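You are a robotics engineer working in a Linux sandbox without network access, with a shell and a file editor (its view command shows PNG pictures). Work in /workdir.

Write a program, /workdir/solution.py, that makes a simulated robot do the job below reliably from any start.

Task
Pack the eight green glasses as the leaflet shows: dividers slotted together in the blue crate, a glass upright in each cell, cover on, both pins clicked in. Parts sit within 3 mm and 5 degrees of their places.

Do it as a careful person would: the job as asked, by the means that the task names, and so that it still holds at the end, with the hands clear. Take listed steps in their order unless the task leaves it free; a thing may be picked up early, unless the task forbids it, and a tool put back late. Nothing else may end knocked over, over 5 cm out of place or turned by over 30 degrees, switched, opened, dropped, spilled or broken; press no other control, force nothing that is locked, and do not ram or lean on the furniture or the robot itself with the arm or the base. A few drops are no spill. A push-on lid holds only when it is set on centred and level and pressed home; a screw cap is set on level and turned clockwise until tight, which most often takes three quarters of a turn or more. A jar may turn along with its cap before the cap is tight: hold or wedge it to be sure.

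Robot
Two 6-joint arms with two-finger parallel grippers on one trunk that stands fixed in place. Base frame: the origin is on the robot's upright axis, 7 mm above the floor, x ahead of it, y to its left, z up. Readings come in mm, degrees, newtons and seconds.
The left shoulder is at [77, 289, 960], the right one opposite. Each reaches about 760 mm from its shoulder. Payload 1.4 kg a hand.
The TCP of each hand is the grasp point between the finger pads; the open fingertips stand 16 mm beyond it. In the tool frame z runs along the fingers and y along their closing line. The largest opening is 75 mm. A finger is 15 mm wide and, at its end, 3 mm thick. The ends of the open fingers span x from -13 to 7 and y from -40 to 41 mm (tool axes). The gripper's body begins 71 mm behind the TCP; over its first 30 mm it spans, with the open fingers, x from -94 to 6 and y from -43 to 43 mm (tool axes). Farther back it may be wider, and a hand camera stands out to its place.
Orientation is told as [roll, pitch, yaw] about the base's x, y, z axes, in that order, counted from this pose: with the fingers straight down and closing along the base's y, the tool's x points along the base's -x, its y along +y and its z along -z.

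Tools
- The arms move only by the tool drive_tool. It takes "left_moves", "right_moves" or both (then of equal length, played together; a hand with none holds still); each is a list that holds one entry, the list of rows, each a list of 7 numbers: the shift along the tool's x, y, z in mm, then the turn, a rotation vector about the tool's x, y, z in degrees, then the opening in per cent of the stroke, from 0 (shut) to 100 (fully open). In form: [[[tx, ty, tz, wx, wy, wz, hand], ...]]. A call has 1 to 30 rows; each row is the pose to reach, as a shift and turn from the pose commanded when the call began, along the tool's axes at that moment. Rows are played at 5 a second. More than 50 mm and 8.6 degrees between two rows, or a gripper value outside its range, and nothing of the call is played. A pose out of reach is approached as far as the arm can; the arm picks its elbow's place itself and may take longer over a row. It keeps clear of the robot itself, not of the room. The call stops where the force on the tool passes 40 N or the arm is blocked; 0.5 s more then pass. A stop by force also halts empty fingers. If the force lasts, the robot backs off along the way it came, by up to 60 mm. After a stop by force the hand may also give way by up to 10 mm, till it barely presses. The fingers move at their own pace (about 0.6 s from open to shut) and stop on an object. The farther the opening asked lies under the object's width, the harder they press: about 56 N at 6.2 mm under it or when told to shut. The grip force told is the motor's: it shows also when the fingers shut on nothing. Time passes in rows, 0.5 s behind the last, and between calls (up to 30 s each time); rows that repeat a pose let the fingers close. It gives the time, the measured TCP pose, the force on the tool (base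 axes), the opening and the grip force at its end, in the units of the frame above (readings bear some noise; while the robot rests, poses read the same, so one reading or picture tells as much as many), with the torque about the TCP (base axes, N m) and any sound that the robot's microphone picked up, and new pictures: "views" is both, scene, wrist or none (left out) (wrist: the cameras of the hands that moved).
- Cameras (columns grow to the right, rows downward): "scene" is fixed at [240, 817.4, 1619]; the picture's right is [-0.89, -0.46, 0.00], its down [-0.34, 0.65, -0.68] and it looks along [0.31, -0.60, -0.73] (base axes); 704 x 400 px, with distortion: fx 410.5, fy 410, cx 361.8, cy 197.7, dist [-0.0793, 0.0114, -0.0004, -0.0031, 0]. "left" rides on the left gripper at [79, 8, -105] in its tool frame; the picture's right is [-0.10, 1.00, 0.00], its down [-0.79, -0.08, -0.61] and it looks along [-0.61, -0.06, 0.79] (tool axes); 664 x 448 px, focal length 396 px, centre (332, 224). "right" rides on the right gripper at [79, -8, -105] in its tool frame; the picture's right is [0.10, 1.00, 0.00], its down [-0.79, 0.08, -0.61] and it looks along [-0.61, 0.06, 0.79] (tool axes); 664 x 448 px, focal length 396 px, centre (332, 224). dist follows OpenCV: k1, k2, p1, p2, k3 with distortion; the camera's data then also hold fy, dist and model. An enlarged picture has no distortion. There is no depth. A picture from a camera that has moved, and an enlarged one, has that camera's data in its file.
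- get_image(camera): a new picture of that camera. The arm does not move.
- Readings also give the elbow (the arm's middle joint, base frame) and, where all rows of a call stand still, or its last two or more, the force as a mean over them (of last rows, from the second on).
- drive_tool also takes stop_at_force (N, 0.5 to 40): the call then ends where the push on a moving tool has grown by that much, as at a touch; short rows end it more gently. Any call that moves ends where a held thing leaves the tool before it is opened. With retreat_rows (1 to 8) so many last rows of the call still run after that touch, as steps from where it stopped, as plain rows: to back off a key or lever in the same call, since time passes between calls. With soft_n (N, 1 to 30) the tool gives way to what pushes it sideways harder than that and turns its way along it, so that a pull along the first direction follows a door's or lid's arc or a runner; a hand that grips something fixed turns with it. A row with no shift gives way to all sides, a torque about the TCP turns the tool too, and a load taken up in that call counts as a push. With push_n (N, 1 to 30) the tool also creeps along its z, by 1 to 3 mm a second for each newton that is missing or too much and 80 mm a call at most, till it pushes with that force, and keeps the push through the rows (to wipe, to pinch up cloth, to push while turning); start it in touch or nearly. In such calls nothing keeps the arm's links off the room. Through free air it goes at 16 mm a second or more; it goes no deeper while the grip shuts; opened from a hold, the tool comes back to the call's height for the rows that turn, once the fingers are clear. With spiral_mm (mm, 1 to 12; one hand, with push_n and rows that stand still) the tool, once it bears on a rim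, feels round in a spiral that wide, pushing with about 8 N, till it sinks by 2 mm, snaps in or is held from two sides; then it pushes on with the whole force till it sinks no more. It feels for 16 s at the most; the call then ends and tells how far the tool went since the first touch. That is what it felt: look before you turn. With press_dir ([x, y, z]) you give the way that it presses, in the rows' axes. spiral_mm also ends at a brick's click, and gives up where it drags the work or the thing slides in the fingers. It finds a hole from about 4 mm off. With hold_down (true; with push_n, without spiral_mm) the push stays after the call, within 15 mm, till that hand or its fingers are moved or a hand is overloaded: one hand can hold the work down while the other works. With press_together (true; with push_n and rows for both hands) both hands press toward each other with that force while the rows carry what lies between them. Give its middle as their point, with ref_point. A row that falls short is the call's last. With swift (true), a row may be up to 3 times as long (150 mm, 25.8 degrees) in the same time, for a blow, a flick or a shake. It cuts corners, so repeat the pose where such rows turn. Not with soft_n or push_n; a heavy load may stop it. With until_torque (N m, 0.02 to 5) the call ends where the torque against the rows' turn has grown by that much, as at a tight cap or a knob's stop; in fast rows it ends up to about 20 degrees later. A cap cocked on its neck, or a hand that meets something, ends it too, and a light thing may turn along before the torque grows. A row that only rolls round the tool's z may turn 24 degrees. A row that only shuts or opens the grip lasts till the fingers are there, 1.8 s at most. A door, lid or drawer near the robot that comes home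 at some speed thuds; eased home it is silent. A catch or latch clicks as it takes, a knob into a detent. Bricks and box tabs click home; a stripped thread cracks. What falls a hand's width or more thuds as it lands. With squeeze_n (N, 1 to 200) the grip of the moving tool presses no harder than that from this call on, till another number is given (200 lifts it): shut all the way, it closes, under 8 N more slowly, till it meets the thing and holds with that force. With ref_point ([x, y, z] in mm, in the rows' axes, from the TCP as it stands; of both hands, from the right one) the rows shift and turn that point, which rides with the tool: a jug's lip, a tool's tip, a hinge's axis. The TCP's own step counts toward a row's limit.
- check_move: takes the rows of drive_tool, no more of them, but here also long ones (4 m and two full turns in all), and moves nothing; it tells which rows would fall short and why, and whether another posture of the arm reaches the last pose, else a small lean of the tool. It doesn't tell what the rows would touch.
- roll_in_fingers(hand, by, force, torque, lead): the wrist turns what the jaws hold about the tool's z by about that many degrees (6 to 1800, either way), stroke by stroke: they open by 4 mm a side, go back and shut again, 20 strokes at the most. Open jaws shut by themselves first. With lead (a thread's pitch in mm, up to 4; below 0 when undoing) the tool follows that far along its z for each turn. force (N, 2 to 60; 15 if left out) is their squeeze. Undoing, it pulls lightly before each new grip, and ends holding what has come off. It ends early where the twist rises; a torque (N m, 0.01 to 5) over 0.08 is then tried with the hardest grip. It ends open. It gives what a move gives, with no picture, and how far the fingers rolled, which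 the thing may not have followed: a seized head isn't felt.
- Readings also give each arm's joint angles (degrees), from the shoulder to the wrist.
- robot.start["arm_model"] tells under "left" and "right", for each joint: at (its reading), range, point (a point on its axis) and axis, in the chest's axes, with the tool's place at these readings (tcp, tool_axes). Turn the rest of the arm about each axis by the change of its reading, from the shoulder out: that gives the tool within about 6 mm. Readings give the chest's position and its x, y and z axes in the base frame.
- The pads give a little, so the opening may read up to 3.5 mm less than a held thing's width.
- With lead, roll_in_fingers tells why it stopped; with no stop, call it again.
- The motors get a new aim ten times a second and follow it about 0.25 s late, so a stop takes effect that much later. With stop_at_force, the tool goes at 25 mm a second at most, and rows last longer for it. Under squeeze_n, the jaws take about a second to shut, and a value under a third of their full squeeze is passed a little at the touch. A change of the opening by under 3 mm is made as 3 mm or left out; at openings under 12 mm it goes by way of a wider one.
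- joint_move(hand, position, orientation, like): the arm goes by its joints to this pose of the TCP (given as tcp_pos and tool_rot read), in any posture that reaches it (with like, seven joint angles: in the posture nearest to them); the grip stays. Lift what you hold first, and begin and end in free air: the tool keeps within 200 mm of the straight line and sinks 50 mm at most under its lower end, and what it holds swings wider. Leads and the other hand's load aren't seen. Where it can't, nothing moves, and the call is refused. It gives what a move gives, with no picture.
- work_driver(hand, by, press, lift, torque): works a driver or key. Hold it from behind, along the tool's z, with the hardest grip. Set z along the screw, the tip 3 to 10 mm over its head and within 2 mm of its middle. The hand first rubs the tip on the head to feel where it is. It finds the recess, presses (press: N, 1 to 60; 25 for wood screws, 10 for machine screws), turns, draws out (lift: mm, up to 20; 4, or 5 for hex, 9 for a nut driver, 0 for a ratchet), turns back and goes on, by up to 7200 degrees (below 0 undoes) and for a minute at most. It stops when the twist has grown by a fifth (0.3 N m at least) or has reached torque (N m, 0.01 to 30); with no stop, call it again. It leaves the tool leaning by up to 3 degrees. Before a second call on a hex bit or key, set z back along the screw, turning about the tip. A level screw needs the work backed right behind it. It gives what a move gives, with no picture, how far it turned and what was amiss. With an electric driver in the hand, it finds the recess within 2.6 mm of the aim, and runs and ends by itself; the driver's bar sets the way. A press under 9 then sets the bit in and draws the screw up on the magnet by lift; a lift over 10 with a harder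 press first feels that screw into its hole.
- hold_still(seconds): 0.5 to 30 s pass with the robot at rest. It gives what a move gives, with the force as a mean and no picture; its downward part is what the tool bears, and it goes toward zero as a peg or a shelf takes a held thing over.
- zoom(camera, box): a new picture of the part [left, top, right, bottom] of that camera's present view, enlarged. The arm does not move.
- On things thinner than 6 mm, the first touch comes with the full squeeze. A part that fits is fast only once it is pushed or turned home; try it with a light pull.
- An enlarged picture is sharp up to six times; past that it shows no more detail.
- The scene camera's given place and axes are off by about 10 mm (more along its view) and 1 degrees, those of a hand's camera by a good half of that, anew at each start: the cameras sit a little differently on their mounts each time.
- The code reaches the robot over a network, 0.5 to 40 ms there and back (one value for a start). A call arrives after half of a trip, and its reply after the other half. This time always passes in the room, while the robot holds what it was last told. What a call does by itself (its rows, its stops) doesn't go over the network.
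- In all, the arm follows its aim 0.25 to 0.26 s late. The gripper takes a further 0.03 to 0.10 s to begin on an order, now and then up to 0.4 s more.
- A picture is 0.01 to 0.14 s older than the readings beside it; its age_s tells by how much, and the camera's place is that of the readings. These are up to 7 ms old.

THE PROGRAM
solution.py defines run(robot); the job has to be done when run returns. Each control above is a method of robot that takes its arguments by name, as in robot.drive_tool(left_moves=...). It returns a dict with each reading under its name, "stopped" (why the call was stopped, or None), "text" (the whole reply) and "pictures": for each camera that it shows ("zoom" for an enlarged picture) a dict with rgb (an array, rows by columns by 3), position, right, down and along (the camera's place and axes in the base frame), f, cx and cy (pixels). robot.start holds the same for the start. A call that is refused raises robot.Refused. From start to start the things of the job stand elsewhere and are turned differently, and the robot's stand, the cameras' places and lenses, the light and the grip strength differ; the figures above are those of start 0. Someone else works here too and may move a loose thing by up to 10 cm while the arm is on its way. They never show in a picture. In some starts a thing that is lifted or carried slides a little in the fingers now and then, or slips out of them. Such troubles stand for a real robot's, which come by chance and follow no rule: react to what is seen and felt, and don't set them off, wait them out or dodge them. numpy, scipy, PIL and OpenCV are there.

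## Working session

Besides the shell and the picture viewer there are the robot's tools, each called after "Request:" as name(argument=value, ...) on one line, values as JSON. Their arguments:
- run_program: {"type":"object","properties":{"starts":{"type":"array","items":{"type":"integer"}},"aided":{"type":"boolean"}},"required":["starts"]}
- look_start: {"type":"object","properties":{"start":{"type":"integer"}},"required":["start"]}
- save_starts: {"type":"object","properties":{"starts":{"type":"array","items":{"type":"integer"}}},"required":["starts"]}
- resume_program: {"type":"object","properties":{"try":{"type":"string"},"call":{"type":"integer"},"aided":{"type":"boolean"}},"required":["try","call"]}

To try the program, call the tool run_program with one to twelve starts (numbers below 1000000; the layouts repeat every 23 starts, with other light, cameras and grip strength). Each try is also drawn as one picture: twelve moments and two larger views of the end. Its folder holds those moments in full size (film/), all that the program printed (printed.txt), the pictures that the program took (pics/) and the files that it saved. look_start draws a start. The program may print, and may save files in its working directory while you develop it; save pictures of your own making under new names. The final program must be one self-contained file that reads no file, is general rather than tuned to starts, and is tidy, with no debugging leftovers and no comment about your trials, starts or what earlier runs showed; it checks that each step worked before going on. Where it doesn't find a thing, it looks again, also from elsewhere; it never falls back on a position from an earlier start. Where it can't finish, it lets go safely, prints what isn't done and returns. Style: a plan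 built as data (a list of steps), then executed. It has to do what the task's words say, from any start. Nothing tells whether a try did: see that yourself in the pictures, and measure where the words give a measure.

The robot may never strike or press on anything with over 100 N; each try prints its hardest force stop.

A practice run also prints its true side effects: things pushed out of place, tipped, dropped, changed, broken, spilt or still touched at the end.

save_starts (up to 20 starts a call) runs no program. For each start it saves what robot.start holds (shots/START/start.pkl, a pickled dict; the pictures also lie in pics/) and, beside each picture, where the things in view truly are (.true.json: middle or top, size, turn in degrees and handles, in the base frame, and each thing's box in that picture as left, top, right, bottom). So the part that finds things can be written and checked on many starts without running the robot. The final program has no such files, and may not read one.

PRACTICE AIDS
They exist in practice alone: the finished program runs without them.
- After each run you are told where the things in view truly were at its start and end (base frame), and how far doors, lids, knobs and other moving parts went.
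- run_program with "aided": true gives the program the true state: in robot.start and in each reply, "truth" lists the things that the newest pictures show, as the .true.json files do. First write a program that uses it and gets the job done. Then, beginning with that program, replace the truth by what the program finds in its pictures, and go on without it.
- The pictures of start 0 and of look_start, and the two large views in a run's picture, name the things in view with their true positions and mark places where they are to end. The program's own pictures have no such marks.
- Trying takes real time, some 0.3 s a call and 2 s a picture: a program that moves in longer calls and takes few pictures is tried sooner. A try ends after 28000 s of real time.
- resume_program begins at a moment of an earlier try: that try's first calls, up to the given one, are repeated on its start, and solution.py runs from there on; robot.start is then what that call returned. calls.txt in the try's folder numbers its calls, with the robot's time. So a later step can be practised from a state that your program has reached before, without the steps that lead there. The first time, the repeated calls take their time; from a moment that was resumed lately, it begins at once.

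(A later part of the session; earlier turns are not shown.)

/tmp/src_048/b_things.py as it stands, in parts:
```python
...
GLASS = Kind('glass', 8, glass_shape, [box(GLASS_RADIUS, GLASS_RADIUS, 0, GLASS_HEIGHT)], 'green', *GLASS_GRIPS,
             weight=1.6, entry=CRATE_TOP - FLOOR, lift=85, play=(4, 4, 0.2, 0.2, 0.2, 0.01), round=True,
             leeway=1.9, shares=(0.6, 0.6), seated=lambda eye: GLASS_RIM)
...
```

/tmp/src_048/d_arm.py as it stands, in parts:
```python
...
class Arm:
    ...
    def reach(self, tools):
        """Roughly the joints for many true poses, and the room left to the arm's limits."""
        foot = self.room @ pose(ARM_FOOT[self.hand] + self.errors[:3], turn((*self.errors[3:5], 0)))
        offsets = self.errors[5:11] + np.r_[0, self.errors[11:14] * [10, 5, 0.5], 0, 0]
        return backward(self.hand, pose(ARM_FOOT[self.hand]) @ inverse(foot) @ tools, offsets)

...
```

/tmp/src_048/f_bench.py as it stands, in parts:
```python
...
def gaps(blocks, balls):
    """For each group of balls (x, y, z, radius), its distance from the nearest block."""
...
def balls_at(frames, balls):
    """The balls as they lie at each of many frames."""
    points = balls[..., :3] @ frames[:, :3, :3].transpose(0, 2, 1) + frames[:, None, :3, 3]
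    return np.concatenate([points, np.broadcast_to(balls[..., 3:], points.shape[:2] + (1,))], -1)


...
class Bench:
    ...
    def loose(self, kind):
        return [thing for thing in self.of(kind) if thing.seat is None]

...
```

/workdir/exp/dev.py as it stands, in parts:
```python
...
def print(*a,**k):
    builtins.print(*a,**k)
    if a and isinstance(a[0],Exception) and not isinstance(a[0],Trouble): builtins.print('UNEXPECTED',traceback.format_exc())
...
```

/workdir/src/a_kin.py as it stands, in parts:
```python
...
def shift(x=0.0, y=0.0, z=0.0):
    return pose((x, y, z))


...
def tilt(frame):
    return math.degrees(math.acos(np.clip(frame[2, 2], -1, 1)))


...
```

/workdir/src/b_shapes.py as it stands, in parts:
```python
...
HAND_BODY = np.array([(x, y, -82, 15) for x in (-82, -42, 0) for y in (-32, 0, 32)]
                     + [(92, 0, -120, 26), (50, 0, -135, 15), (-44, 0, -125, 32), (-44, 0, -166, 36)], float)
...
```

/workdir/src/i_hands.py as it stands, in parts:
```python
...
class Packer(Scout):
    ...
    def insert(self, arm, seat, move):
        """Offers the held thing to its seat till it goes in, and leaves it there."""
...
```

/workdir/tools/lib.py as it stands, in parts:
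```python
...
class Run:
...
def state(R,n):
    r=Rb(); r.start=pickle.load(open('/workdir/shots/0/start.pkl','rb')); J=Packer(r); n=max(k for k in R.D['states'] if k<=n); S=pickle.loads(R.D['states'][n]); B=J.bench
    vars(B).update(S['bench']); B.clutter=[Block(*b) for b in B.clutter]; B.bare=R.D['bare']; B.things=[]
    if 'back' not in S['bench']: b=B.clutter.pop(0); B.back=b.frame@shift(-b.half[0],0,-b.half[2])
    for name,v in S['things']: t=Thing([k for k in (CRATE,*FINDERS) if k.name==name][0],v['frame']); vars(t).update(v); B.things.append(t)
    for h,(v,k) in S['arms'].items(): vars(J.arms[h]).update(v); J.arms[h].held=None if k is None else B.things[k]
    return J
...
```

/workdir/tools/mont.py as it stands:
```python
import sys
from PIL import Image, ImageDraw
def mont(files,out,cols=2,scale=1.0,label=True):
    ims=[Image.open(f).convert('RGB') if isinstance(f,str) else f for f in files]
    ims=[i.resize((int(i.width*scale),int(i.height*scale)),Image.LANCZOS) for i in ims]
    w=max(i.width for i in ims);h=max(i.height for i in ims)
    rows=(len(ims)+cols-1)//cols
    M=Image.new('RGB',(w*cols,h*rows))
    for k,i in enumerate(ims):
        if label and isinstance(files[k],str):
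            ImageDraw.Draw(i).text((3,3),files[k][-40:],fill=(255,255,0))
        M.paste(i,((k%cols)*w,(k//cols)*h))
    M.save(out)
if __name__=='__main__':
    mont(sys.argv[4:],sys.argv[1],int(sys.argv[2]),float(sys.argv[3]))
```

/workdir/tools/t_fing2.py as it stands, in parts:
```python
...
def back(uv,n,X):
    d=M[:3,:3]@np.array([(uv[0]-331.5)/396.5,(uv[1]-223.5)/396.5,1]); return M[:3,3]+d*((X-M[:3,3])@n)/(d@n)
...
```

```bash
cd /workdir && awk -F'[][ ]' '$2>=595 && $2<=630' runs/052_start122/out.txt | cut -c1-330 | head -50; cat src/b_things.py
```

```text
[599 804s p180]   fit see_held 0.61 34 [-0.  -0.1 -0.  -0.2  0.2  0.2]
[599 804s p180] see_held -> width 46.9 true-est [ 1.  -1.4 -0.6] yaw 28.0 tilt 0/0.5
[599 804s p180]   fit see_crate 0.87 192 [-0.2  0.1  0.3  0.   0.  -0. ]
[599 804s p180] offer -> True (0, 0, 0) 0.2
[604 812s p181]   fit see_crate 0.93 343 [-0.3 -0.3  0.2 -0.1  0.1  0. ]
[604 812s p181]   fit seat_seen 0.83 40 [-0.6 -0.4  0.   0.  -0.  -0. ]
[604 812s p181] insert -> TRUE [array([ 0.7, -1.1,  0. ,  0. ])]
[604 812s p181] CARRY glass 1 call 604 cpu 54
[606 816s p182] ROUTE call 606 cpu 54
[606 816s p182] TAKE right glass [ 654.3 -316.   789.5] tilt 0 lean 30 cost 2.5 grip 17
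[608 821s p183]   fit see_thing 0.92 59 [-3.5  2.4 -0.9  0.3 -0.3  0. ]
[612 825s p184]   fit see_thing 0.86 67 [-0.8  0.3 -0.4 -0.3  0.6 -0. ]
[614 829s p184] take -> width 46.9 lag [ 0.1  0.5 -0.9  0.7 -0.1 -0. ]
[615 830s p184] TEXT drive_tool stopped in row 8 (right hand): the held thing left the tool; the commanded pose is now the measured one stopped in row 8 (right hand): the held thing left the tool; the commanded pose is now the measured one
[620 839s p185] CARRY glass 1 call 620 cpu 55
[622 845s p185] CARRY glass 1 call 622 cpu 55
[623 846s p185] CARRY glass 1 call 623 cpu 55
[624 847s p185] CARRY glass 1 call 624 cpu 55
[625 848s p185] CARRY glass 1 call 625 cpu 55
[627 849s p185] cpu 54

# ---------------------------------------------------------------- kinds of things

SPARE = 7.0  # how much wider than the thing the fingers open where room is short


def grips(places, leans):
    """Tool poses on a thing: at these (x, z) places, closing along its y and leaning camera-down about that line."""
    return np.array([shift(x, 0, z) @ spin(y=-lean) @ pose(axes=FINGERS_DOWN) for x, z in places for lean in leans])


def bite(tools, depth):
    """The same grips, drawn back till the fingertips reach `depth` under each place."""
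    lowest = (tools[:, 2, :3] @ FINGER_BACK.T).min(1)
    return np.array([tool @ shift(z=(depth + low) / -tool[2, 2]) for tool, low in zip(tools, lowest)])


def ring(levels, count=8):
    return np.concatenate([circle(UP * z, radius, 1, ANY, count).points for z, radius in levels])


def lattice(low, high, step=34.0):
    return np.array(list(itertools.product(*(np.linspace(a, b, 1 + math.ceil((b - a) / step))
                                             for a, b in zip(low, high)))))


@dataclass(eq=False)
class Kind:
    """What a sort of thing looks like, how much room it takes and how it is handled."""
    name: str
    count: int
    shape: object
    bulk: list
    colour: str
    grips: object = ()
    widths: object = 0.0  # between the fingers, for each grip
    qualms: object = 0.0  # how much worse than the best each grip is
    weight: float = 0.0
    entry: float = 0.0  # how far over its seat it meets the seat's rim
    lift: float = 0.0  # how far it goes straight up and down
    aside: float = 0.0  # how far from its plane a camera has to be to see it well
    play: tuple = (2.5, 2.5, 1, 0.7, 0.7, 0.7)  # how it can be shifted and turned in its seat
    perches: tuple = ()  # how it can be stuck over its seat
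    leeway: float = 2.3  # how far it may be seen off its seat before it is put in anew
    shares: tuple = (0.45, 0.85)  # of its edges that must show in the hand for it to be seen, and to be seen well
    round: bool = False
    seated: object = None  # what shows of it in its seat, where that is not all of it
    opaque: object = None  # the corners of what can't be seen through, where that is not all of it

    def __post_init__(self):
        self.hull = np.concatenate([ring([(low[2], high[0]), (high[2], high[0])], 12) if self.round
                                    else lattice(low, high) for low, high in self.bulk])
        self.opaque = self.hull if self.opaque is None else self.opaque
        self.seated = self.seated or self.shape
        self.middle = (self.hull.min(0) + self.hull.max(0)) / 2
        self.twins = np.array([spin(z=angle) for angle in range(0, 360, 10 if self.round else 180)])
        self.holds = self.twins[:, None] @ np.reshape(self.grips, (-1, 4, 4))
        self.widths, self.qualms = (np.broadcast_to(values, len(self.grips)) for values in (self.widths, self.qualms))

    def centred(self, frame):
        """What shows of a thing that is turned like this frame, as a shape about its middle."""
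        return placed(GLASS_PATCH if self is GLASS and tilt(frame) > 35 else self.shape, pose(-self.middle))


def divider(name, count, half, slots, slots_up, offsets):
    places = [(x, DIVIDER_HEIGHT - 8) for x in offsets]
    deep, shallow = (bite(grips(places, range(-30, 41, 5)), depth) for depth in (14, 8))
    tools = np.r_[deep, shallow]
    qualms = 0.2 * (tools[:, 0, 3] / 30) ** 2 + np.repeat([0, 0.7], len(deep))
    return Kind(name, count, divider_shape(half, slots, slots_up), [box(half, 1.5, 0, DIVIDER_HEIGHT)], 'yellow', tools,
                widths=3, qualms=qualms, weight=half / 300, entry=CRATE_TOP - FLOOR, lift=66, aside=64,
                play=(0.3, 0.6, 3, 0.1, 2, 0.4), perches=[shift(z=height) for height in (5, 12, 20, 28)],
                seated=divider_top(half))


def round_grips(depth, *groups):
    """Grips, widths and qualms from groups of them; the fingertips reach `depth` beyond the thing's axis."""
    rows = ((tool @ shift(1.3, 0, depth - 16), *rest) for tools, *rest in groups for tool in tools)
    return map(np.array, zip(*rows))


def endwise(length, off_axis):
    return [shift(z=length / 2) @ spin(x=way) @ shift(z=-off_axis) for way in (90, -90)], length


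ACROSS = (75, 90, 105, -75, -90, -105)
GLASS_GRIPS = round_grips(
    12.5, (grips([(0, GLASS_HEIGHT - 8)], range(-55, 81, 5)), 48.5, 0),
    # for a glass that has fallen over:
    (grips([(0, 20)], ACROSS), 46, 2), (grips([(0, 46)], ACROSS), 48, 2),
    (grips([(0, 12)], (130, 139, 150, -130)), 45.4, 2), (*endwise(GLASS_HEIGHT, 16), 3),
    (grips([(-5, 3)], (138,)), 45, 8), (grips([(5, 63)], (-38,)), 48.5, 8))
PIN_GRIPS = round_grips(
    6.5, (grips([(0, 29)], (15, 30, 40, 46, 50, 55, 60, 125, -125, *ACROSS)), 21, 0),
    (grips([(0, 39)], (-56, -62, -68)), 21, 0), (grips([(0, 39)], (-45, -50)), 21, 0.5),
    (grips([(0, 29)], (0, -15)), 21, 0.8),  # the head hides the tip from the camera
    # for a pin that lies hemmed in:
    (grips([(0, 19), (0, 39)], ACROSS), 20.5, 1.5), (grips([(0, 7)], ACROSS[3:]), 7.9, 2), (*endwise(PIN_LENGTH, 0), 2))

LONG = divider('long divider', 1, LONG_HALF, (PITCH, 0, -PITCH), True, (-38, -28, 26, 36))
SHORT = divider('short divider', 3, SHORT_HALF, (0,), False, (-36, -28, -20))
GLASS = Kind('glass', 8, glass_shape, [box(GLASS_RADIUS, GLASS_RADIUS, 0, GLASS_HEIGHT)], 'green', *GLASS_GRIPS,
             weight=1.6, entry=CRATE_TOP - FLOOR, lift=85, play=(4, 4, 0.2, 0.2, 0.2, 0.01), round=True,
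             leeway=1.9, shares=(0.6, 0.6), seated=lambda eye: GLASS_RIM)
COVER = Kind('cover', 1, cover_shape(),
             [box(COVER_LENGTH, COVER_WIDTH, 0, COVER_HEIGHT), box(CRATE_LENGTH, TAB_WIDTH, 0, TAB),
              box(HANDLE_LENGTH, 7, COVER_HEIGHT, HANDLE_TOP)], 'blue',
             bite(grips([(0, HANDLE_TOP - 10)], range(-30, 46, 5)), 9),
             widths=14, weight=2.0, entry=CRATE_TOP - LEDGE, lift=55, play=(3, 3, 3, 2, 2, 1),
             perches=[shift(z=10)] + [shift(z=5) @ spin(2 * x, y) for x, y, _ in ring([(0, 2.1)], 4)],
             opaque=corners(*box(HANDLE_LENGTH, 7, COVER_HEIGHT, HANDLE_TOP)))
PIN = Kind('pin', 2, Turned(PIN_PROFILE, RED), [box(10.5, 10.5, PIN_SHAFT, PIN_LENGTH), box(4, 4, 0, PIN_SHAFT)],
           'red', *PIN_GRIPS, weight=0.1, entry=PIN_SHAFT, lift=62, play=(1, 1, 4, 3, 3, 0.01),
           perches=[shift(z=5), shift(z=10)] + [shift(z=9) @ pose(axes=turn(lean)) for lean in ring([(0, 13)])],
           round=True, seated=Turned(PIN_PROFILE[3:], RED))
PIN_HEAD = Kind('pin', 0, PIN.shape, PIN.bulk, 'red', grips([(0, PIN_LENGTH)], range(-35, 56, 5)) @ shift(z=-16),
                widths=-SPARE, lift=30, round=True)
CRATE = Kind('crate', 1, EMPTY_CRATE, [box(CRATE_BODY, CRATE_WIDTH, 0, FLOOR), *EMPTY_CRATE.blocks], 'blue',
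             shift(y=(INNER_WIDTH + CRATE_WIDTH) / 2) @ bite(grips([(-40, 38), (24, 38)], range(-20, 41, 10)), 24),
             widths=10.5, weight=4.4, lift=25)
HOLDER = Kind('pin holder', 1, holder_shape(), [box(*HOLDER_SIZE[:2], 0, HOLDER_SIZE[2])], 'white')
SEATS = {  # where the parts go, in the crate's frame
    LONG: [shift(z=FLOOR)],
    SHORT: [shift(k * PITCH, 0, FLOOR) @ spin(z=90) for k in (-1, 0, 1)],
    GLASS: [shift(x, y, FLOOR) for x in (-96, -32, 32, 96) for y in (-30, 30)],
    COVER: [shift(z=LEDGE)],
    PIN: [shift(x, 0, LEDGE + TAB - PIN_SHAFT) for x in (-HOLE, HOLE)],
}


class Thing:
    def __init__(self, kind, frame):
        if kind.round:
            frame = frame @ spin(z=math.degrees(math.atan2(frame[2, 1], frame[2, 0])))  # its y is level
        self.kind, self.frame = kind, frame
        self.seat = None  # its pose in the crate's frame, once it is there
        self.leeway = kind.leeway
        self.clicked = False
        self.looks = 0  # each close look at it is from another side
        self.qualms = 0.0  # about the ways of taking it that have failed

    @property
    def middle(self):
        return apply(self.frame, self.kind.middle)

    @property
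    def hull(self):
        return apply(self.frame, self.kind.hull)

    def best_side(self, place):
        """The direction from which it is best seen by an arm that stands at this place."""
        return UP + self.frame[:3, 1] * np.sign(self.frame[:3, 1] @ (place - self.middle)) * self.kind.aside / 120

    def shun(self, hold):
        alike = np.linalg.norm((self.kind.holds - hold) * [1, 1, 1, 0.04], axis=(2, 3)) < 0.7
        self.qualms = self.qualms + 1.5 * alike

    def is_at(self, other):
        return self.kind is other.kind and np.linalg.norm(self.middle - other.middle) < 18

    def is_in(self, seat):
        return self.seat is not None and np.allclose(self.seat[:3, 3], seat[:3, 3])

    def contains(self, point):
        size = np.maximum(self.kind.hull.max(0) - self.kind.middle, 14) * 1.1
        return (abs(apply(inverse(self.frame), point) - self.kind.middle) < size).all()
```

```bash
cd /workdir && cat tools/v.py; python3 tools/v.py 114:193,194,195,197,199,207
```

```text
"""v.py [-s scale] [-c cols] run:k[:l,t,r,b] ... : pictures with their logged fits"""
from lib import *
a=sys.argv[1:]; sc=1.; cols=3; raw=False
while a[0][0]=='-':
    if a[0]=='-s': sc=float(a[1]); a=a[2:]
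    elif a[0]=='-c': cols=int(a[1]); a=a[2:]
    elif a[0]=='-r': raw=True; a=a[1:]
ims=[]; runs={}
for x in a:
    r,ks,*bx=x.split(':'); R=runs.get(r) or runs.setdefault(r,Run(r))
    for k in map(int,ks.split(',')):
        p=R.pic(k); bb=tuple(map(int,bx[0].split(','))) if bx else None
        items=[] if raw else [((lambda eye,e=Edges(**e):keep(e,p.sees(apply(f,e.points))) if False else e),f) for kk,who,e,f,g in R.D.get('fits',[]) if kk==k and len(e['cue'])]
        ims.append(draw(p,items,z=664/(bb[2]-bb[0]) if bb else 1,box=bb,text=f'{r}:{k}'))
mont(ims,'view/a.png',min(cols,len(ims)),sc)
```

View /workdir/view/a.png

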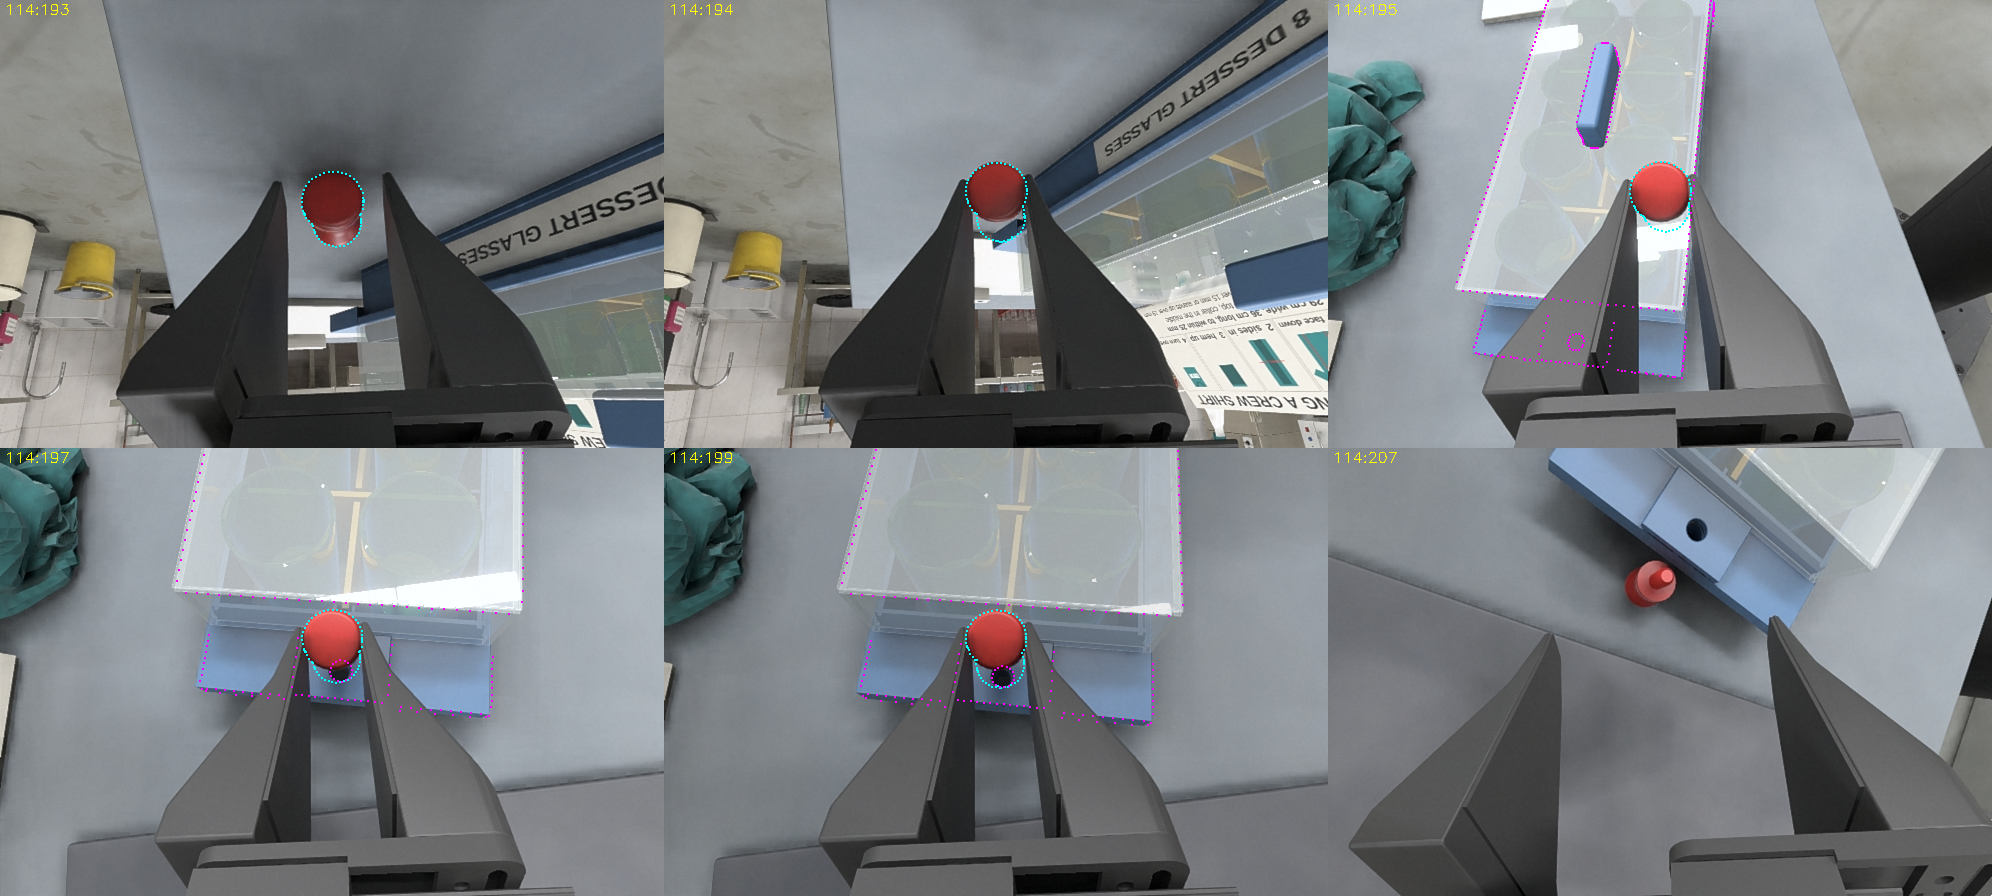

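```bash
cd /workdir && python3 tools/v.py 122:184,185; cat tools/lib.py; cat src/a_kin.py | sed -n 70,126p; sed -n 120,175p src/c_vision.py
```

```text
import sys,pickle,json,glob,os,time
os.environ.setdefault('OMP_NUM_THREADS','1'); os.environ.setdefault('OPENBLAS_NUM_THREADS','1')
sys.path.insert(0,'/workdir/tools')
for _f in sorted(glob.glob(os.environ.get('SRC','/workdir/src')+'/*.py')): exec(compile(open(_f).read(),_f,'exec'))
from PIL import Image
from mont import mont
np.set_printoptions(precision=2,suppress=True,linewidth=200)
def load(run):
    log=pickle.load(open(run+'/log.pkl','rb')); out=[]; last={}
    F={c:sorted(glob.glob(f'{run}/pics/*_{c}.png'),key=lambda f:int(os.path.basename(f).split('_')[0])) for c in ('left','right','scene','zoom')}
    for i,(name,kw,r) in enumerate(log):
        if 'left_tcp_pos' in r or 'right_tcp_pos' in r: last={**last,**r}
        for c,p in (r.get('pictures') or {}).items():
            f=F[c].pop(0) if F[c] else ''
            out.append(dict(i=i,cam=c,of=kw.get('camera',c),file=f,p=p,state=last,truth=r.get('truth')))
    return log,out
def rgb(d): return np.array(Image.open(d['file']).convert('RGB'))
def camT(p):
    U,_,V=np.linalg.svd(np.array([p['right'],p['down'],p['along']]).T); return pose(p['position'],U@V)
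def draw(pic,items,z=1,box=None,clear=False,text=None):
    im=np.clip(as_float(pic),0,255).astype(np.uint8)
    if clear: im=np.where(pic.clear[...,None]>0,im,im//2+np.uint8([60,0,60]))
    l,t,r,b=box or (0,0,664,448)
    v=cv2.resize(im[t:b,l:r],None,fx=z,fy=z,interpolation=cv2.INTER_CUBIC)
    for k,(shape,T) in enumerate(items):
        e=shape(apply(inverse(T),pic.eye[:3,3])); X=apply(T,e.points)
        for u in pic.project(X):
            x,y=((u-[l,t]+.5)*z-.5).round().astype(int)
            if 0<=x<v.shape[1] and 0<=y<v.shape[0]: v[y:y+2,x:x+2]=(255,0,255) if e.cue[0]!=RED else (0,255,255)
    if text: cv2.putText(v,text,(4,14),0,.5,(255,255,0),1)
    return Image.fromarray(v)
def drawfit(pic,shape,T,size=(664,448),reach=2.5,text=None,pad=12):
    e=shape(apply(inverse(T),pic.eye[:3,3]));X=apply(T,e.points);vis=pic.sees(X);U=pic.project(X)[vis]
    if not len(U): U=pic.project(X)
    lo=np.maximum(U.min(0)-pad,0);hi=np.minimum(U.max(0)+pad,[664,448]);z=min(np.array(size)/np.maximum(hi-lo,10))
    v=cv2.warpAffine(np.clip(as_float(pic),0,255).astype(np.uint8),np.array([[z,0,-lo[0]*z],[0,z,-lo[1]*z]]),size,flags=cv2.INTER_CUBIC)
    s=seek_edges(pic,shape,T,reach);good=set()
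    if s: er,_=misfit(pic,T,*s[:3]);good={tuple(x) for x in s[0][abs(er)<.4*reach]}
    for u,x in zip(U,e.points[vis]):
        a,b=((u-lo)*z).round().astype(int);v[max(b-1,0):b+1,max(a-1,0):a+1]=(0,255,0) if tuple(x) in good else (255,0,255)
    if text: cv2.putText(v,text,(4,14),0,.45,(255,255,0),1)
    return Image.fromarray(v)
class Run:
    def __init__(s,run):
        s.run=run if '/' in run else sorted(glob.glob(f'runs/*_start{run}'))[-1]; s.D=pickle.load(open(s.run+'/dev.pkl','rb')); s.P=s.D['pics']
        F={c:sorted(glob.glob(f'{s.run}/pics/*_{c}.png'),key=lambda f:int(os.path.basename(f).split('_')[0])) for c in ('left','right','zoom')}
        for c in F:
            mine=[d for d in s.P if d['cam']==c]
            fs=F[c][len(F[c])-len(mine):] if len(F[c])>=len(mine) else F[c][(c!='zoom'):]
            for d,f in zip(mine,fs): d['file']=f
    def pic(s,k):
        d=s.P[k]; p=Picture(dict(rgb=rgb(d),f=d['f'],cx=d['c'][0]+.5,cy=d['c'][1]+.5),d['eye'],d['gains']); p.clear=cv2.imdecode(d['clear'],0); p.d=d; p.k=k; return p
    def marks(s,n): return [(s.pic(k),T) for m,k,T in s.D['marks'] if m==n]
def plane(p,T,o,a,b,ra,rb,z,step=5):
    A,Bv=np.meshgrid(np.arange(*ra,1/z),np.arange(rb[1],rb[0],-1/z)); X=np.array(o)+A[...,None]*np.array(a)+Bv[...,None]*np.array(b)
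    v=np.clip(sample(as_float(p),p.project(apply(T,X)),cv2.INTER_CUBIC),0,255).astype(np.uint8)
    for x in range(-(-int(ra[0])//step)*step,int(ra[1]),step):
        i=int(round((x-ra[0])*z))
        if x%(2*step)==0: cv2.putText(v,str(x),(i-10,10),0,.35,(0,255,255),1)
        for y in range(-(-int(rb[0])//step)*step,int(rb[1]),step):
            j=int(round((rb[1]-y)*z)); v[j:j+2,i:i+2]=(255,0,255)
            if y%(2*step)==0: cv2.putText(v,str(y),(0,j+4),0,.35,(0,255,255),1)
    return Image.fromarray(v)
def mapview(B,pics,extra=()):
    G=FINE; acc=np.zeros(G.xy.shape[:2]+(3,)); w=np.zeros(G.xy.shape[:2])
    for p in pics:
        for c in range(3): f,s=G.flatten(p,as_float(p)[...,c],B.table); acc[...,c]+=f
        w+=s
    im=np.ascontiguousarray(np.clip(acc/np.maximum(w,1e-3)[...,None],0,255).astype(np.uint8))
    cs,_=cv2.findContours(cv2.resize((B.bare>0).astype(np.uint8),im.shape[1::-1]),cv2.RETR_LIST,cv2.CHAIN_APPROX_NONE); cv2.drawContours(im,cs,-1,(0,255,0),1)
    for col,bl in (((255,0,255),B.clutter),((255,255,0),B.blocks()),((255,0,0),extra)):
        for f,h,*_ in bl:
            P=(apply(f,corners(-h,h))[:,:2]-G.corner)/G.cell; cv2.polylines(im,[cv2.convexHull(P[:,::-1].round().astype(np.int32))],True,col,1)
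    return Image.fromarray(im[::-1,::-1][40:,100:-130])
class Rb: pass
def state(R,n):
    r=Rb(); r.start=pickle.load(open('/workdir/shots/0/start.pkl','rb')); J=Packer(r); n=max(k for k in R.D['states'] if k<=n); S=pickle.loads(R.D['states'][n]); B=J.bench
    vars(B).update(S['bench']); B.clutter=[Block(*b) for b in B.clutter]; B.bare=R.D['bare']; B.things=[]
    if 'back' not in S['bench']: b=B.clutter.pop(0); B.back=b.frame@shift(-b.half[0],0,-b.half[2])
    for name,v in S['things']: t=Thing([k for k in (CRATE,*FINDERS) if k.name==name][0],v['frame']); vars(t).update(v); B.things.append(t)
    for h,(v,k) in S['arms'].items(): vars(J.arms[h]).update(v); J.arms[h].held=None if k is None else B.things[k]
    return J
def track(R,name):
    last=None
    for k,d in enumerate(R.P):
        now=[(t['centre'],t['yaw'],t['tilt']) for t in d['truth'] or [] if name in t['name']]
        if now and (last is None or any(min(np.linalg.norm(np.subtract(a[0],b[0])) for b in last)>2.5 for a in now)): print('p%d c%d'%(k,d['n']),now); last=now
def gshape(th,patch=None):
    def f(eye):
        if eye[2] - GLASS_HEIGHT < th * math.hypot(eye[0], eye[1]):
            return (patch or GLASS_PATCH)(eye)
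        through = GLASS_FLOOR.points + (eye - GLASS_FLOOR.points) * (GLASS_HEIGHT - 10.5) / max(eye[2] - 10.5, 1)
        outer = ((GLASS_FOOT.points - eye) * GLASS_FOOT.side).sum(1) > 0.06 * eye[2]
        return join([GLASS_RIM, keep(GLASS_FLOOR, np.hypot(through[:, 0], through[:, 1]) < 20),
                 keep(GLASS_FOOT, outer == (eye[2] > 0))] + limbs((4, 22), (58, 24.3), eye, ANY, 6))
    return f
FR=(1.5,0.6,1.5,1.8,2,1.8)

# ---------------------------------------------------------------- kinematics
# Joints, in degrees: bearing, shoulder, elbow, wrist pitch, wrist yaw, roll.

HANDS = ('left', 'right')
ARM_FOOT = {'left': np.array([60.0, 300.0, 960.0]), 'right': np.array([60.0, -300.0, 960.0])}
SHOULDER, UPPER_ARM, FOREARM, WRIST, TOOL_SIDE, TOOL_LENGTH = 20.0, 264.0, 252.24, 74.0, 44.0, 166.3
ELBOW_BEND = 13.76
JOINT_LOW = np.array([-148.0, -88.0, 2.0, -88.0, -88.0, -118.0])
JOINT_HIGH = np.array([148.0, 118.0, 175.0, 88.0, 88.0, 118.0])


def chain(hand, q):
    """Tool pose, a point on each joint's axis and the axes themselves."""
    a, s, e, p, w, r = np.radians(q)
    out = np.array([math.cos(a), math.sin(a), 0.0])
    side = np.array([-out[1], out[0], 0.0])

    def link(angle):
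        return out * math.sin(angle) + UP * math.cos(angle)

    shoulder = ARM_FOOT[hand] + SHOULDER * out
    elbow = shoulder + UPPER_ARM * link(s)
    wrist = elbow + FOREARM * link(s + e - math.radians(ELBOW_BEND))
    along, across = link(s + e + p), link(s + e + p + math.pi / 2)
    palm = wrist + WRIST * along
    z = along * math.cos(w) - side * math.sin(w)
    y = side * math.cos(w) + along * math.sin(w)
    x, y = across * math.cos(r) + y * math.sin(r), y * math.cos(r) - across * math.sin(r)
    tool = pose(palm + TOOL_SIDE * x + TOOL_LENGTH * z, np.array([x, y, z]).T)
    return (tool, np.array([ARM_FOOT[hand], shoulder, elbow, wrist, palm, palm]),
            np.array([UP, side, side, side, across, z]))


def forward(hand, q):
    return chain(hand, q)[0]


def backward(hand, tools, offsets=np.zeros(6)):
    """Joints for one or many tool poses, and the room (degrees) left to the nearest limit."""
    x, y, z, place = (tools[..., :3, k] for k in range(4))
    palm = place - TOOL_SIDE * x - TOOL_LENGTH * z - ARM_FOOT[hand]
    a = np.arctan2(palm[..., 1], palm[..., 0])
    c, s = np.cos(a), np.sin(a)
    pitch = np.arctan2(z[..., 0] * c + z[..., 1] * s, z[..., 2]) % (2 * np.pi)
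    w = np.arcsin(np.clip(z[..., 0] * s - z[..., 1] * c, -1, 1))
    r = np.arctan2(x[..., 1] * c - x[..., 0] * s, y[..., 1] * c - y[..., 0] * s)
    out = np.hypot(palm[..., 0], palm[..., 1]) - SHOULDER - WRIST * np.sin(pitch)
    high = palm[..., 2] - WRIST * np.cos(pitch)
    cosine = (out ** 2 + high ** 2 - UPPER_ARM ** 2 - FOREARM ** 2) / (2 * UPPER_ARM * FOREARM)
    bend = np.arccos(np.clip(cosine, -1, 1))
    shoulder = np.arctan2(out, high) - np.arctan2(FOREARM * np.sin(bend), UPPER_ARM + FOREARM * np.cos(bend))
    elbow = bend + math.radians(ELBOW_BEND)
    q = np.degrees(np.stack([a, shoulder, elbow, pitch - shoulder - elbow, w, r], -1)) - offsets
    room = np.minimum(q - JOINT_LOW, JOINT_HIGH - q).min(-1)
    stretch = np.where(cosine < 1, np.degrees(bend), (1 - cosine) * 100) - offsets[2] - 12.0
    return q, np.minimum(room, stretch)
    best = merit[found].argmax(1) + 1
    before, top, after = (strength[found, best + k] for k in (-1, 0, 1))
    offset = offsets[best] + 0.25 * (before - after) / (before - 2 * top + after)
    return (edges.points[found], pixels[found] + normal[found] * offset[:, None], normal[found],
            edges.cue[found], len(pixels))


def nudge(change):
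    return pose(change[:3], turn(change[3:]))


def difference(frame, other):
    """Shift and turn that lead from one frame to the other, in the first one's axes."""
    step = inverse(frame) @ other
    return np.r_[step[:3, 3], np.degrees(cv2.Rodrigues(step[:3, :3])[0].ravel())]


def misfit(picture, frame, points, pixels, normal):
    """How far the edges lie from where they were found, and how that changes with the frame."""
    local = inverse(picture.eye) @ frame
    seen = apply(local, points)
    scale = picture.focal / seen[:, 2:]
    error = ((pixels - seen[:, :2] * scale - picture.centre) * normal).sum(1)
    slope = np.c_[normal, -(normal * seen[:, :2]).sum(1) / seen[:, 2]] * scale @ local[:3, :3]
    return error, np.c_[slope, np.radians(np.cross(points, slope))]


def fit(pictures, shape, guess, freedom, reaches=(12, 7, 4, 2.5), start=None):
    """Moves the shape onto its edges in the pictures; `freedom` is how far the guess may be off."""
    frame = guess if start is None else start
    prior = np.diag(1 / np.square([*freedom, 0.25]))  # the last unknown is how far edges bleed, in pixels
    for reach in reaches:
        found = [(p, seek_edges(p, shape, frame, reach)) for p in pictures]
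        found = [(p, edges) for p, edges in found if edges]
        if not found:
            return Fit(guess, 0.0, 0, np.linalg.inv(prior)[:6, :6])
        signed, bleed = np.concatenate([edges[3] != ANY for _, edges in found]), 0.0
        for _ in range(4):
            error, slope = map(np.concatenate, zip(*(misfit(p, frame, *edges[:3]) for p, edges in found)))
            slope, left = np.c_[slope, signed], error - bleed * signed
            weighted = slope.T / (1 + (3 * left / reach) ** 2) ** 2 * (2.5 / reach) ** 2
            spread = np.linalg.inv(weighted @ slope + prior)
            *change, bleed = spread @ (weighted @ error - prior @ np.r_[difference(guess, frame), 0])
            frame = frame @ nudge(change)
    count = int((abs(left) < 0.4 * reach).sum())
    return Fit(frame, count / sum(edges[4] for _, edges in found), count, spread[:6, :6])


def refit(picture, shape, guess, slack, freedom, jumps=(), margin=0.06):
    """Fits a shape whose edges may be `slack` mm from the guess; a jump away from it has to gain by the margin."""
    reach = max(slack * picture.scale(guess[:3, 3]), 4)
    reaches = np.geomspace(reach, 2.5, 2 + int(2 * math.log(reach / 2.5)))
    first = fit([picture], shape, guess, freedom, reaches)
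    others = [fit([picture], shape, guess @ jump, freedom, reaches) for jump in jumps if first.share < 0.97 - margin]
    better = [other for other in others if other.share > first.share + margin and other.count > first.count]
    return max(better, key=lambda found: found.share, default=first)
```

View /workdir/view/a.png

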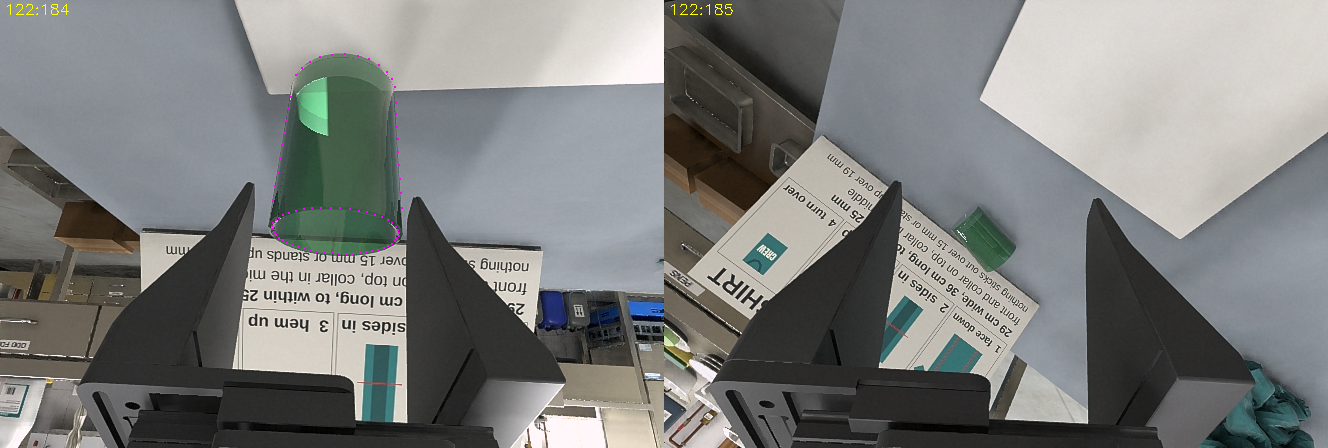

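```bash
cd /workdir && cat > /tmp/t.py <<'EOF'
import sys; sys.path.insert(0,'/workdir/tools')
from lib import *
R=Run('122'); J=state(R,620); B=J.bench; g=B.loose(GLASS)[0]; print(g.middle,tilt(g.frame),g.frame[:3,2],B.table,B.back[:3,3])
a=J.arms['right']
tools=g.frame@GLASS.holds
for lift in (0,30,85):
    q,room=a.reach(shift(z=lift)@tools)
    ok=(tools[...,2,2]<-0.1)&(abs(tools[...,2,1])<.45)
    idx=np.argwhere(ok); order=np.argsort(-room[ok])[:6]
    for i in idx[order]:
        T=tools[tuple(i)]
        print(lift,i,'room %.1f lean %.0f'%(room[tuple(i)],180-tilt(T)),q[tuple(i)],'cam up %.2f'%T[2,0],'gap',gaps(B.fixed,balls_at(T[None],HAND_BODY)), T[:3,3]-g.middle)
print(HAND_BODY.shape)
EOF
python3 /tmp/t.py; grep -n "def gripper_balls" -B32 -A22 src/b_shapes.py
```

```text
[ 789.04 -233.13  765.67] 83.13644414394909 [0.   0.99 0.12] 744.2233013327561 [702.47  70.07 744.22]
0 [19 44] room 38.8 lean 80 [  6.81  78.67  64.55 -45.27   7.57   5.97] cam up -0.98 gap [-20.27] [-19.43  -0.18   2.09]
0 [20 44] room 33.0 lean 70 [  6.26  76.11  58.8  -27.05   5.54   6.57] cam up -0.93 gap [-44.23] [-18.77  -0.58   5.41]
0 [21 44] room 18.1 lean 60 [ 5.72 78.72 43.85 -4.83  3.51  6.74] cam up -0.86 gap [-15.52] [-17.54  -0.97   8.56]
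0 [22 44] room -22.3 lean 50 [ 5.23 89.72 13.72 24.18  1.56  6.51] cam up -0.76 gap [13.51] [-15.78  -1.32  11.46]
0 [23 44] room -53.4 lean 40 [ 4.81 87.07 13.72 36.73 -0.22  5.93] cam up -0.64 gap [42.] [-13.54  -1.64  14.  ]
0 [ 3 45] room -54.6 lean 60 [   7.14   78.17   64.05  -24.47    4.73 -172.56] cam up 0.86 gap [-16.38] [-16.24  -1.24  10.8 ]
30 [19 44] room 41.8 lean 80 [  6.79  73.59  67.53 -43.17   7.55   5.96] cam up -0.98 gap [-20.27] [-19.43  -0.18   2.09]
30 [20 44] room 34.8 lean 70 [  6.24  71.64  60.59 -24.37   5.53   6.56] cam up -0.93 gap [-44.23] [-18.77  -0.58   5.41]
30 [21 44] room 18.7 lean 60 [ 5.7  74.96 44.47 -1.7   3.49  6.73] cam up -0.86 gap [-15.52] [-17.54  -0.97   8.56]
30 [22 44] room -23.3 lean 50 [ 5.22 86.48 13.72 27.42  1.54  6.5 ] cam up -0.76 gap [13.51] [-15.78  -1.32  11.46]
30 [ 3 45] room -54.6 lean 60 [   7.12   73.17   66.87  -22.28    4.72 -172.57] cam up 0.86 gap [-16.38] [-16.24  -1.24  10.8 ]
30 [ 4 45] room -54.6 lean 50 [   6.57   71.74   59.03   -3.16    2.58 -172.64] cam up 0.76 gap [6.02] [-14.11  -1.56  13.43]
85 [19 44] room 44.6 lean 80 [  6.76  65.37  70.34 -37.76   7.52   5.96] cam up -0.98 gap [-20.27] [-19.43  -0.18   2.09]
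85 [20 44] room 35.3 lean 70 [  6.21  64.75  61.06 -17.95   5.5    6.55] cam up -0.93 gap [-44.23] [-18.77  -0.58   5.41]
85 [21 44] room 15.8 lean 60 [ 5.68 70.09 41.54  6.1   3.47  6.71] cam up -0.86 gap [-15.52] [-17.54  -0.97   8.56]
85 [22 44] room -28.5 lean 50 [ 5.19 80.62 13.72 33.28  1.52  6.48] cam up -0.76 gap [13.51] [-15.78  -1.32  11.46]
85 [ 3 45] room -54.6 lean 60 [   7.09   65.11   69.38  -16.73    4.69 -172.58] cam up 0.86 gap [-16.38] [-16.24  -1.24  10.8 ]
85 [ 4 45] room -54.7 lean 50 [   6.53   65.06   59.17    3.38    2.56 -172.66] cam up 0.76 gap [6.02] [-14.11  -1.56  13.43]
(13, 4)
263-    groups = [line(a, b, (0, 1, 1), BRIGHT, 0.5 if k == 0 else 1.5)
264-              for k, (a, b) in enumerate(zip(FINGER_FRONT[:4], FINGER_FRONT[1:5]))]
265-    groups += [line(a, b, (-1, -1, 1), BRIGHT, 1.5) for a, b in zip(FINGER_BACK[:4], FINGER_BACK[1:5])]
266-    edges = join(groups)
267-    return mirrored(edges._replace(points=edges.points + [0, width / 2, 0]), 1)
268-
269-
270-def gripper_hulls(width):
271-    """Convex pieces of the gripper that its own camera sees."""
272-    pieces = [np.r_[FINGER_FRONT[:4], FINGER_BACK[:4]], np.r_[FINGER_FRONT[3:], FINGER_BACK[3:], [(12.4, 0, -67)]]]
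273-    hulls = [(piece + [0, width / 2, 0]) * [1, sign, 1] for piece in pieces for sign in (1, -1)]
274-    return hulls + [corners((-20, width / 2 - 36, -80), (12.6, width / 2 + 19, -67.5)),
275-                    corners((-20, -35, -85), (13.4, 44, -77))]
276-
277-
278-def hand_balls():
279-    """The shut hand as balls (x, y, z, radius) in the tool frame, and how each moves as the hand opens."""
280-    balls, spread = [], []
281-    for z in (15, 10, 4, -4, -12, -22, -35, -50, -65):
282-        front, thick = (np.interp(-z, -FINGER_FRONT[1:, 2], FINGER_FRONT[1:, k]) for k in (0, 1))
283-        back = np.interp(-z, -FINGER_BACK[1:, 2], FINGER_BACK[1:, 0])
284-        for x, y, sign in itertools.product((front, (2 * front + back) / 3, back), (0, thick), (1, -1)):
285-            balls.append((x, sign * y, z, 0))
286-            spread.append((0, sign / 2, 0, 0))
287-    return np.r_[balls, HAND_BODY], np.r_[spread, 0 * HAND_BODY]
288-
289-
290-HAND_BODY = np.array([(x, y, -82, 15) for x in (-82, -42, 0) for y in (-32, 0, 32)]
291-                     + [(92, 0, -120, 26), (50, 0, -135, 15), (-44, 0, -125, 32), (-44, 0, -166, 36)], float)
292-SHUT_HAND, HAND_SPREAD = hand_balls()
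293-
294-
295:def gripper_balls(widths):
296-    return SHUT_HAND + np.multiply.outer(widths, HAND_SPREAD)
```

```bash
cd /workdir && cat > /tmp/t.py <<'EOF'
import sys; sys.path.insert(0,'/workdir/tools')
from lib import *
R=Run('119')
for n,(name,kw,r) in enumerate(R.D['calls'][15:24]):
    print(n+16,name,{k:(np.round(v[0][-1],1) if 'moves' in k else v) for k,v in kw.items()})
    print('   ',r.get('left_tcp_pos'),r.get('left_tool_rot'),r.get('left_joint angles'),r.get('stopped'),[l for l in r.get('text','').split('\n') if not l.startswith(('left_','right_','time','chest'))])
EOF
python3 /tmp/t.py; sed -n 19,23p runs/052_start119/calls.txt | cut -c1-600
```

```text
16 drive_tool {'left_moves': array([-147.9,  262.4,  -22.1,   67.4,   26.3, -115.2,  100. ])}
    [250.0, 183.8, 979.2] [32.2, 36.1, -110.8] [71.6, -10.5, 0.0, 132.5, 62.2, 136.7, -48.1] None ["left joints allow a turn about the tool's z of: [70.0, -190.0]"]
17 drive_tool {'left_moves': array([  0.6,  -0.3,  -0.2,  -0.5,   0.3,   1.5, 100. ])}
    [249.4, 183.7, 979.9] [32.0, 36.7, -112.4] [72.2, -11.3, 0.0, 133.2, 61.9, 137.1, -49.4] None ["left joints allow a turn about the tool's z of: [70.0, -190.0]"]
18 get_image {'camera': 'left'}
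    None None None None ['taken']
19 drive_tool {'left_moves': array([ 28.7, -53.9, -53.8, -76.4, -16.6, 119.7, 100. ])}
    [176.7, 313.0, 988.3] [22.8, 17.3, -73.6] [48.4, -33.4, 0.0, 133.8, 84.9, 117.9, -27.4] None ["left hand out of reach, approached as far as the arm can: row 9 (row 9: the arm would meet the robot's body; short by 9.0 mm and 6.0 degrees)", "left joints allow a turn about the tool's z of: [0.0, -180.0]"]
20 joint_move {'hand': 'left', 'position': [176.7, 313.0, 988.3], 'orientation': [22.799999999999997, 17.300000000000004, -73.60000000000001], 'like': [48.4, -33.4, 0.0, 133.8, 84.9, 117.9, -27.4]}
    [176.9, 312.8, 988.2] [22.9, 17.3, -73.6] [48.4, -33.4, 0.0, 133.8, 84.9, 117.9, -27.4] None []
21 drive_tool {'left_moves': array([  0.,   0.,   0.,   0.,   0.,   0., 100.])}
    [176.8, 312.8, 988.2] [22.9, 17.3, -73.6] [48.5, -33.4, 0.0, 133.8, 84.9, 117.9, -27.4] None ["left joints allow a turn about the tool's z of: [0.0, -180.0]"]
22 joint_move {'hand': 'left', 'position': [176.8, 312.8, 988.2], 'orientation': [22.900000000000002, 17.300000000000004, -73.60000000000001], 'like': [48.5, -33.4, 0.0, 133.8, 84.9, 117.9, -27.4]}
    [176.8, 312.8, 988.2] [22.9, 17.3, -73.6] [48.5, -33.4, 0.0, 133.8, 84.9, 117.9, -27.4] None []
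23 drive_tool {'left_moves': array([ 221.2,  -17.3,   80. ,   30.7,   23.5, -148. ,  100. ])}
    [123.6, 540.5, 977.2] [0.5, 0.1, 74.7] [-74.9, 4.6, 0.0, 100.4, 75.1, 90.5, -0.1] None ["left joints allow a turn about the tool's z of: [120.0, -120.0]"]
24 joint_move {'hand': 'right', 'position': [125.2, -542.2, 976.3], 'orientation': [0.10000000000000014, 0.1000000000000065, -74.6], 'like': [-75.0, 5.1, 0.0, 100.2, 74.9, 89.9, -0.4]}
    [123.6, 540.5, 977.2] [0.5, 0.2, 74.7] [-74.9, 4.6, 0.0, 100.4, 75.1, 90.5, -0.1] None []
19 34.4 s drive_tool
20 35.1 s joint_move
21 36.1 s drive_tool
22 36.8 s joint_move
23 42.0 s drive_tool
```

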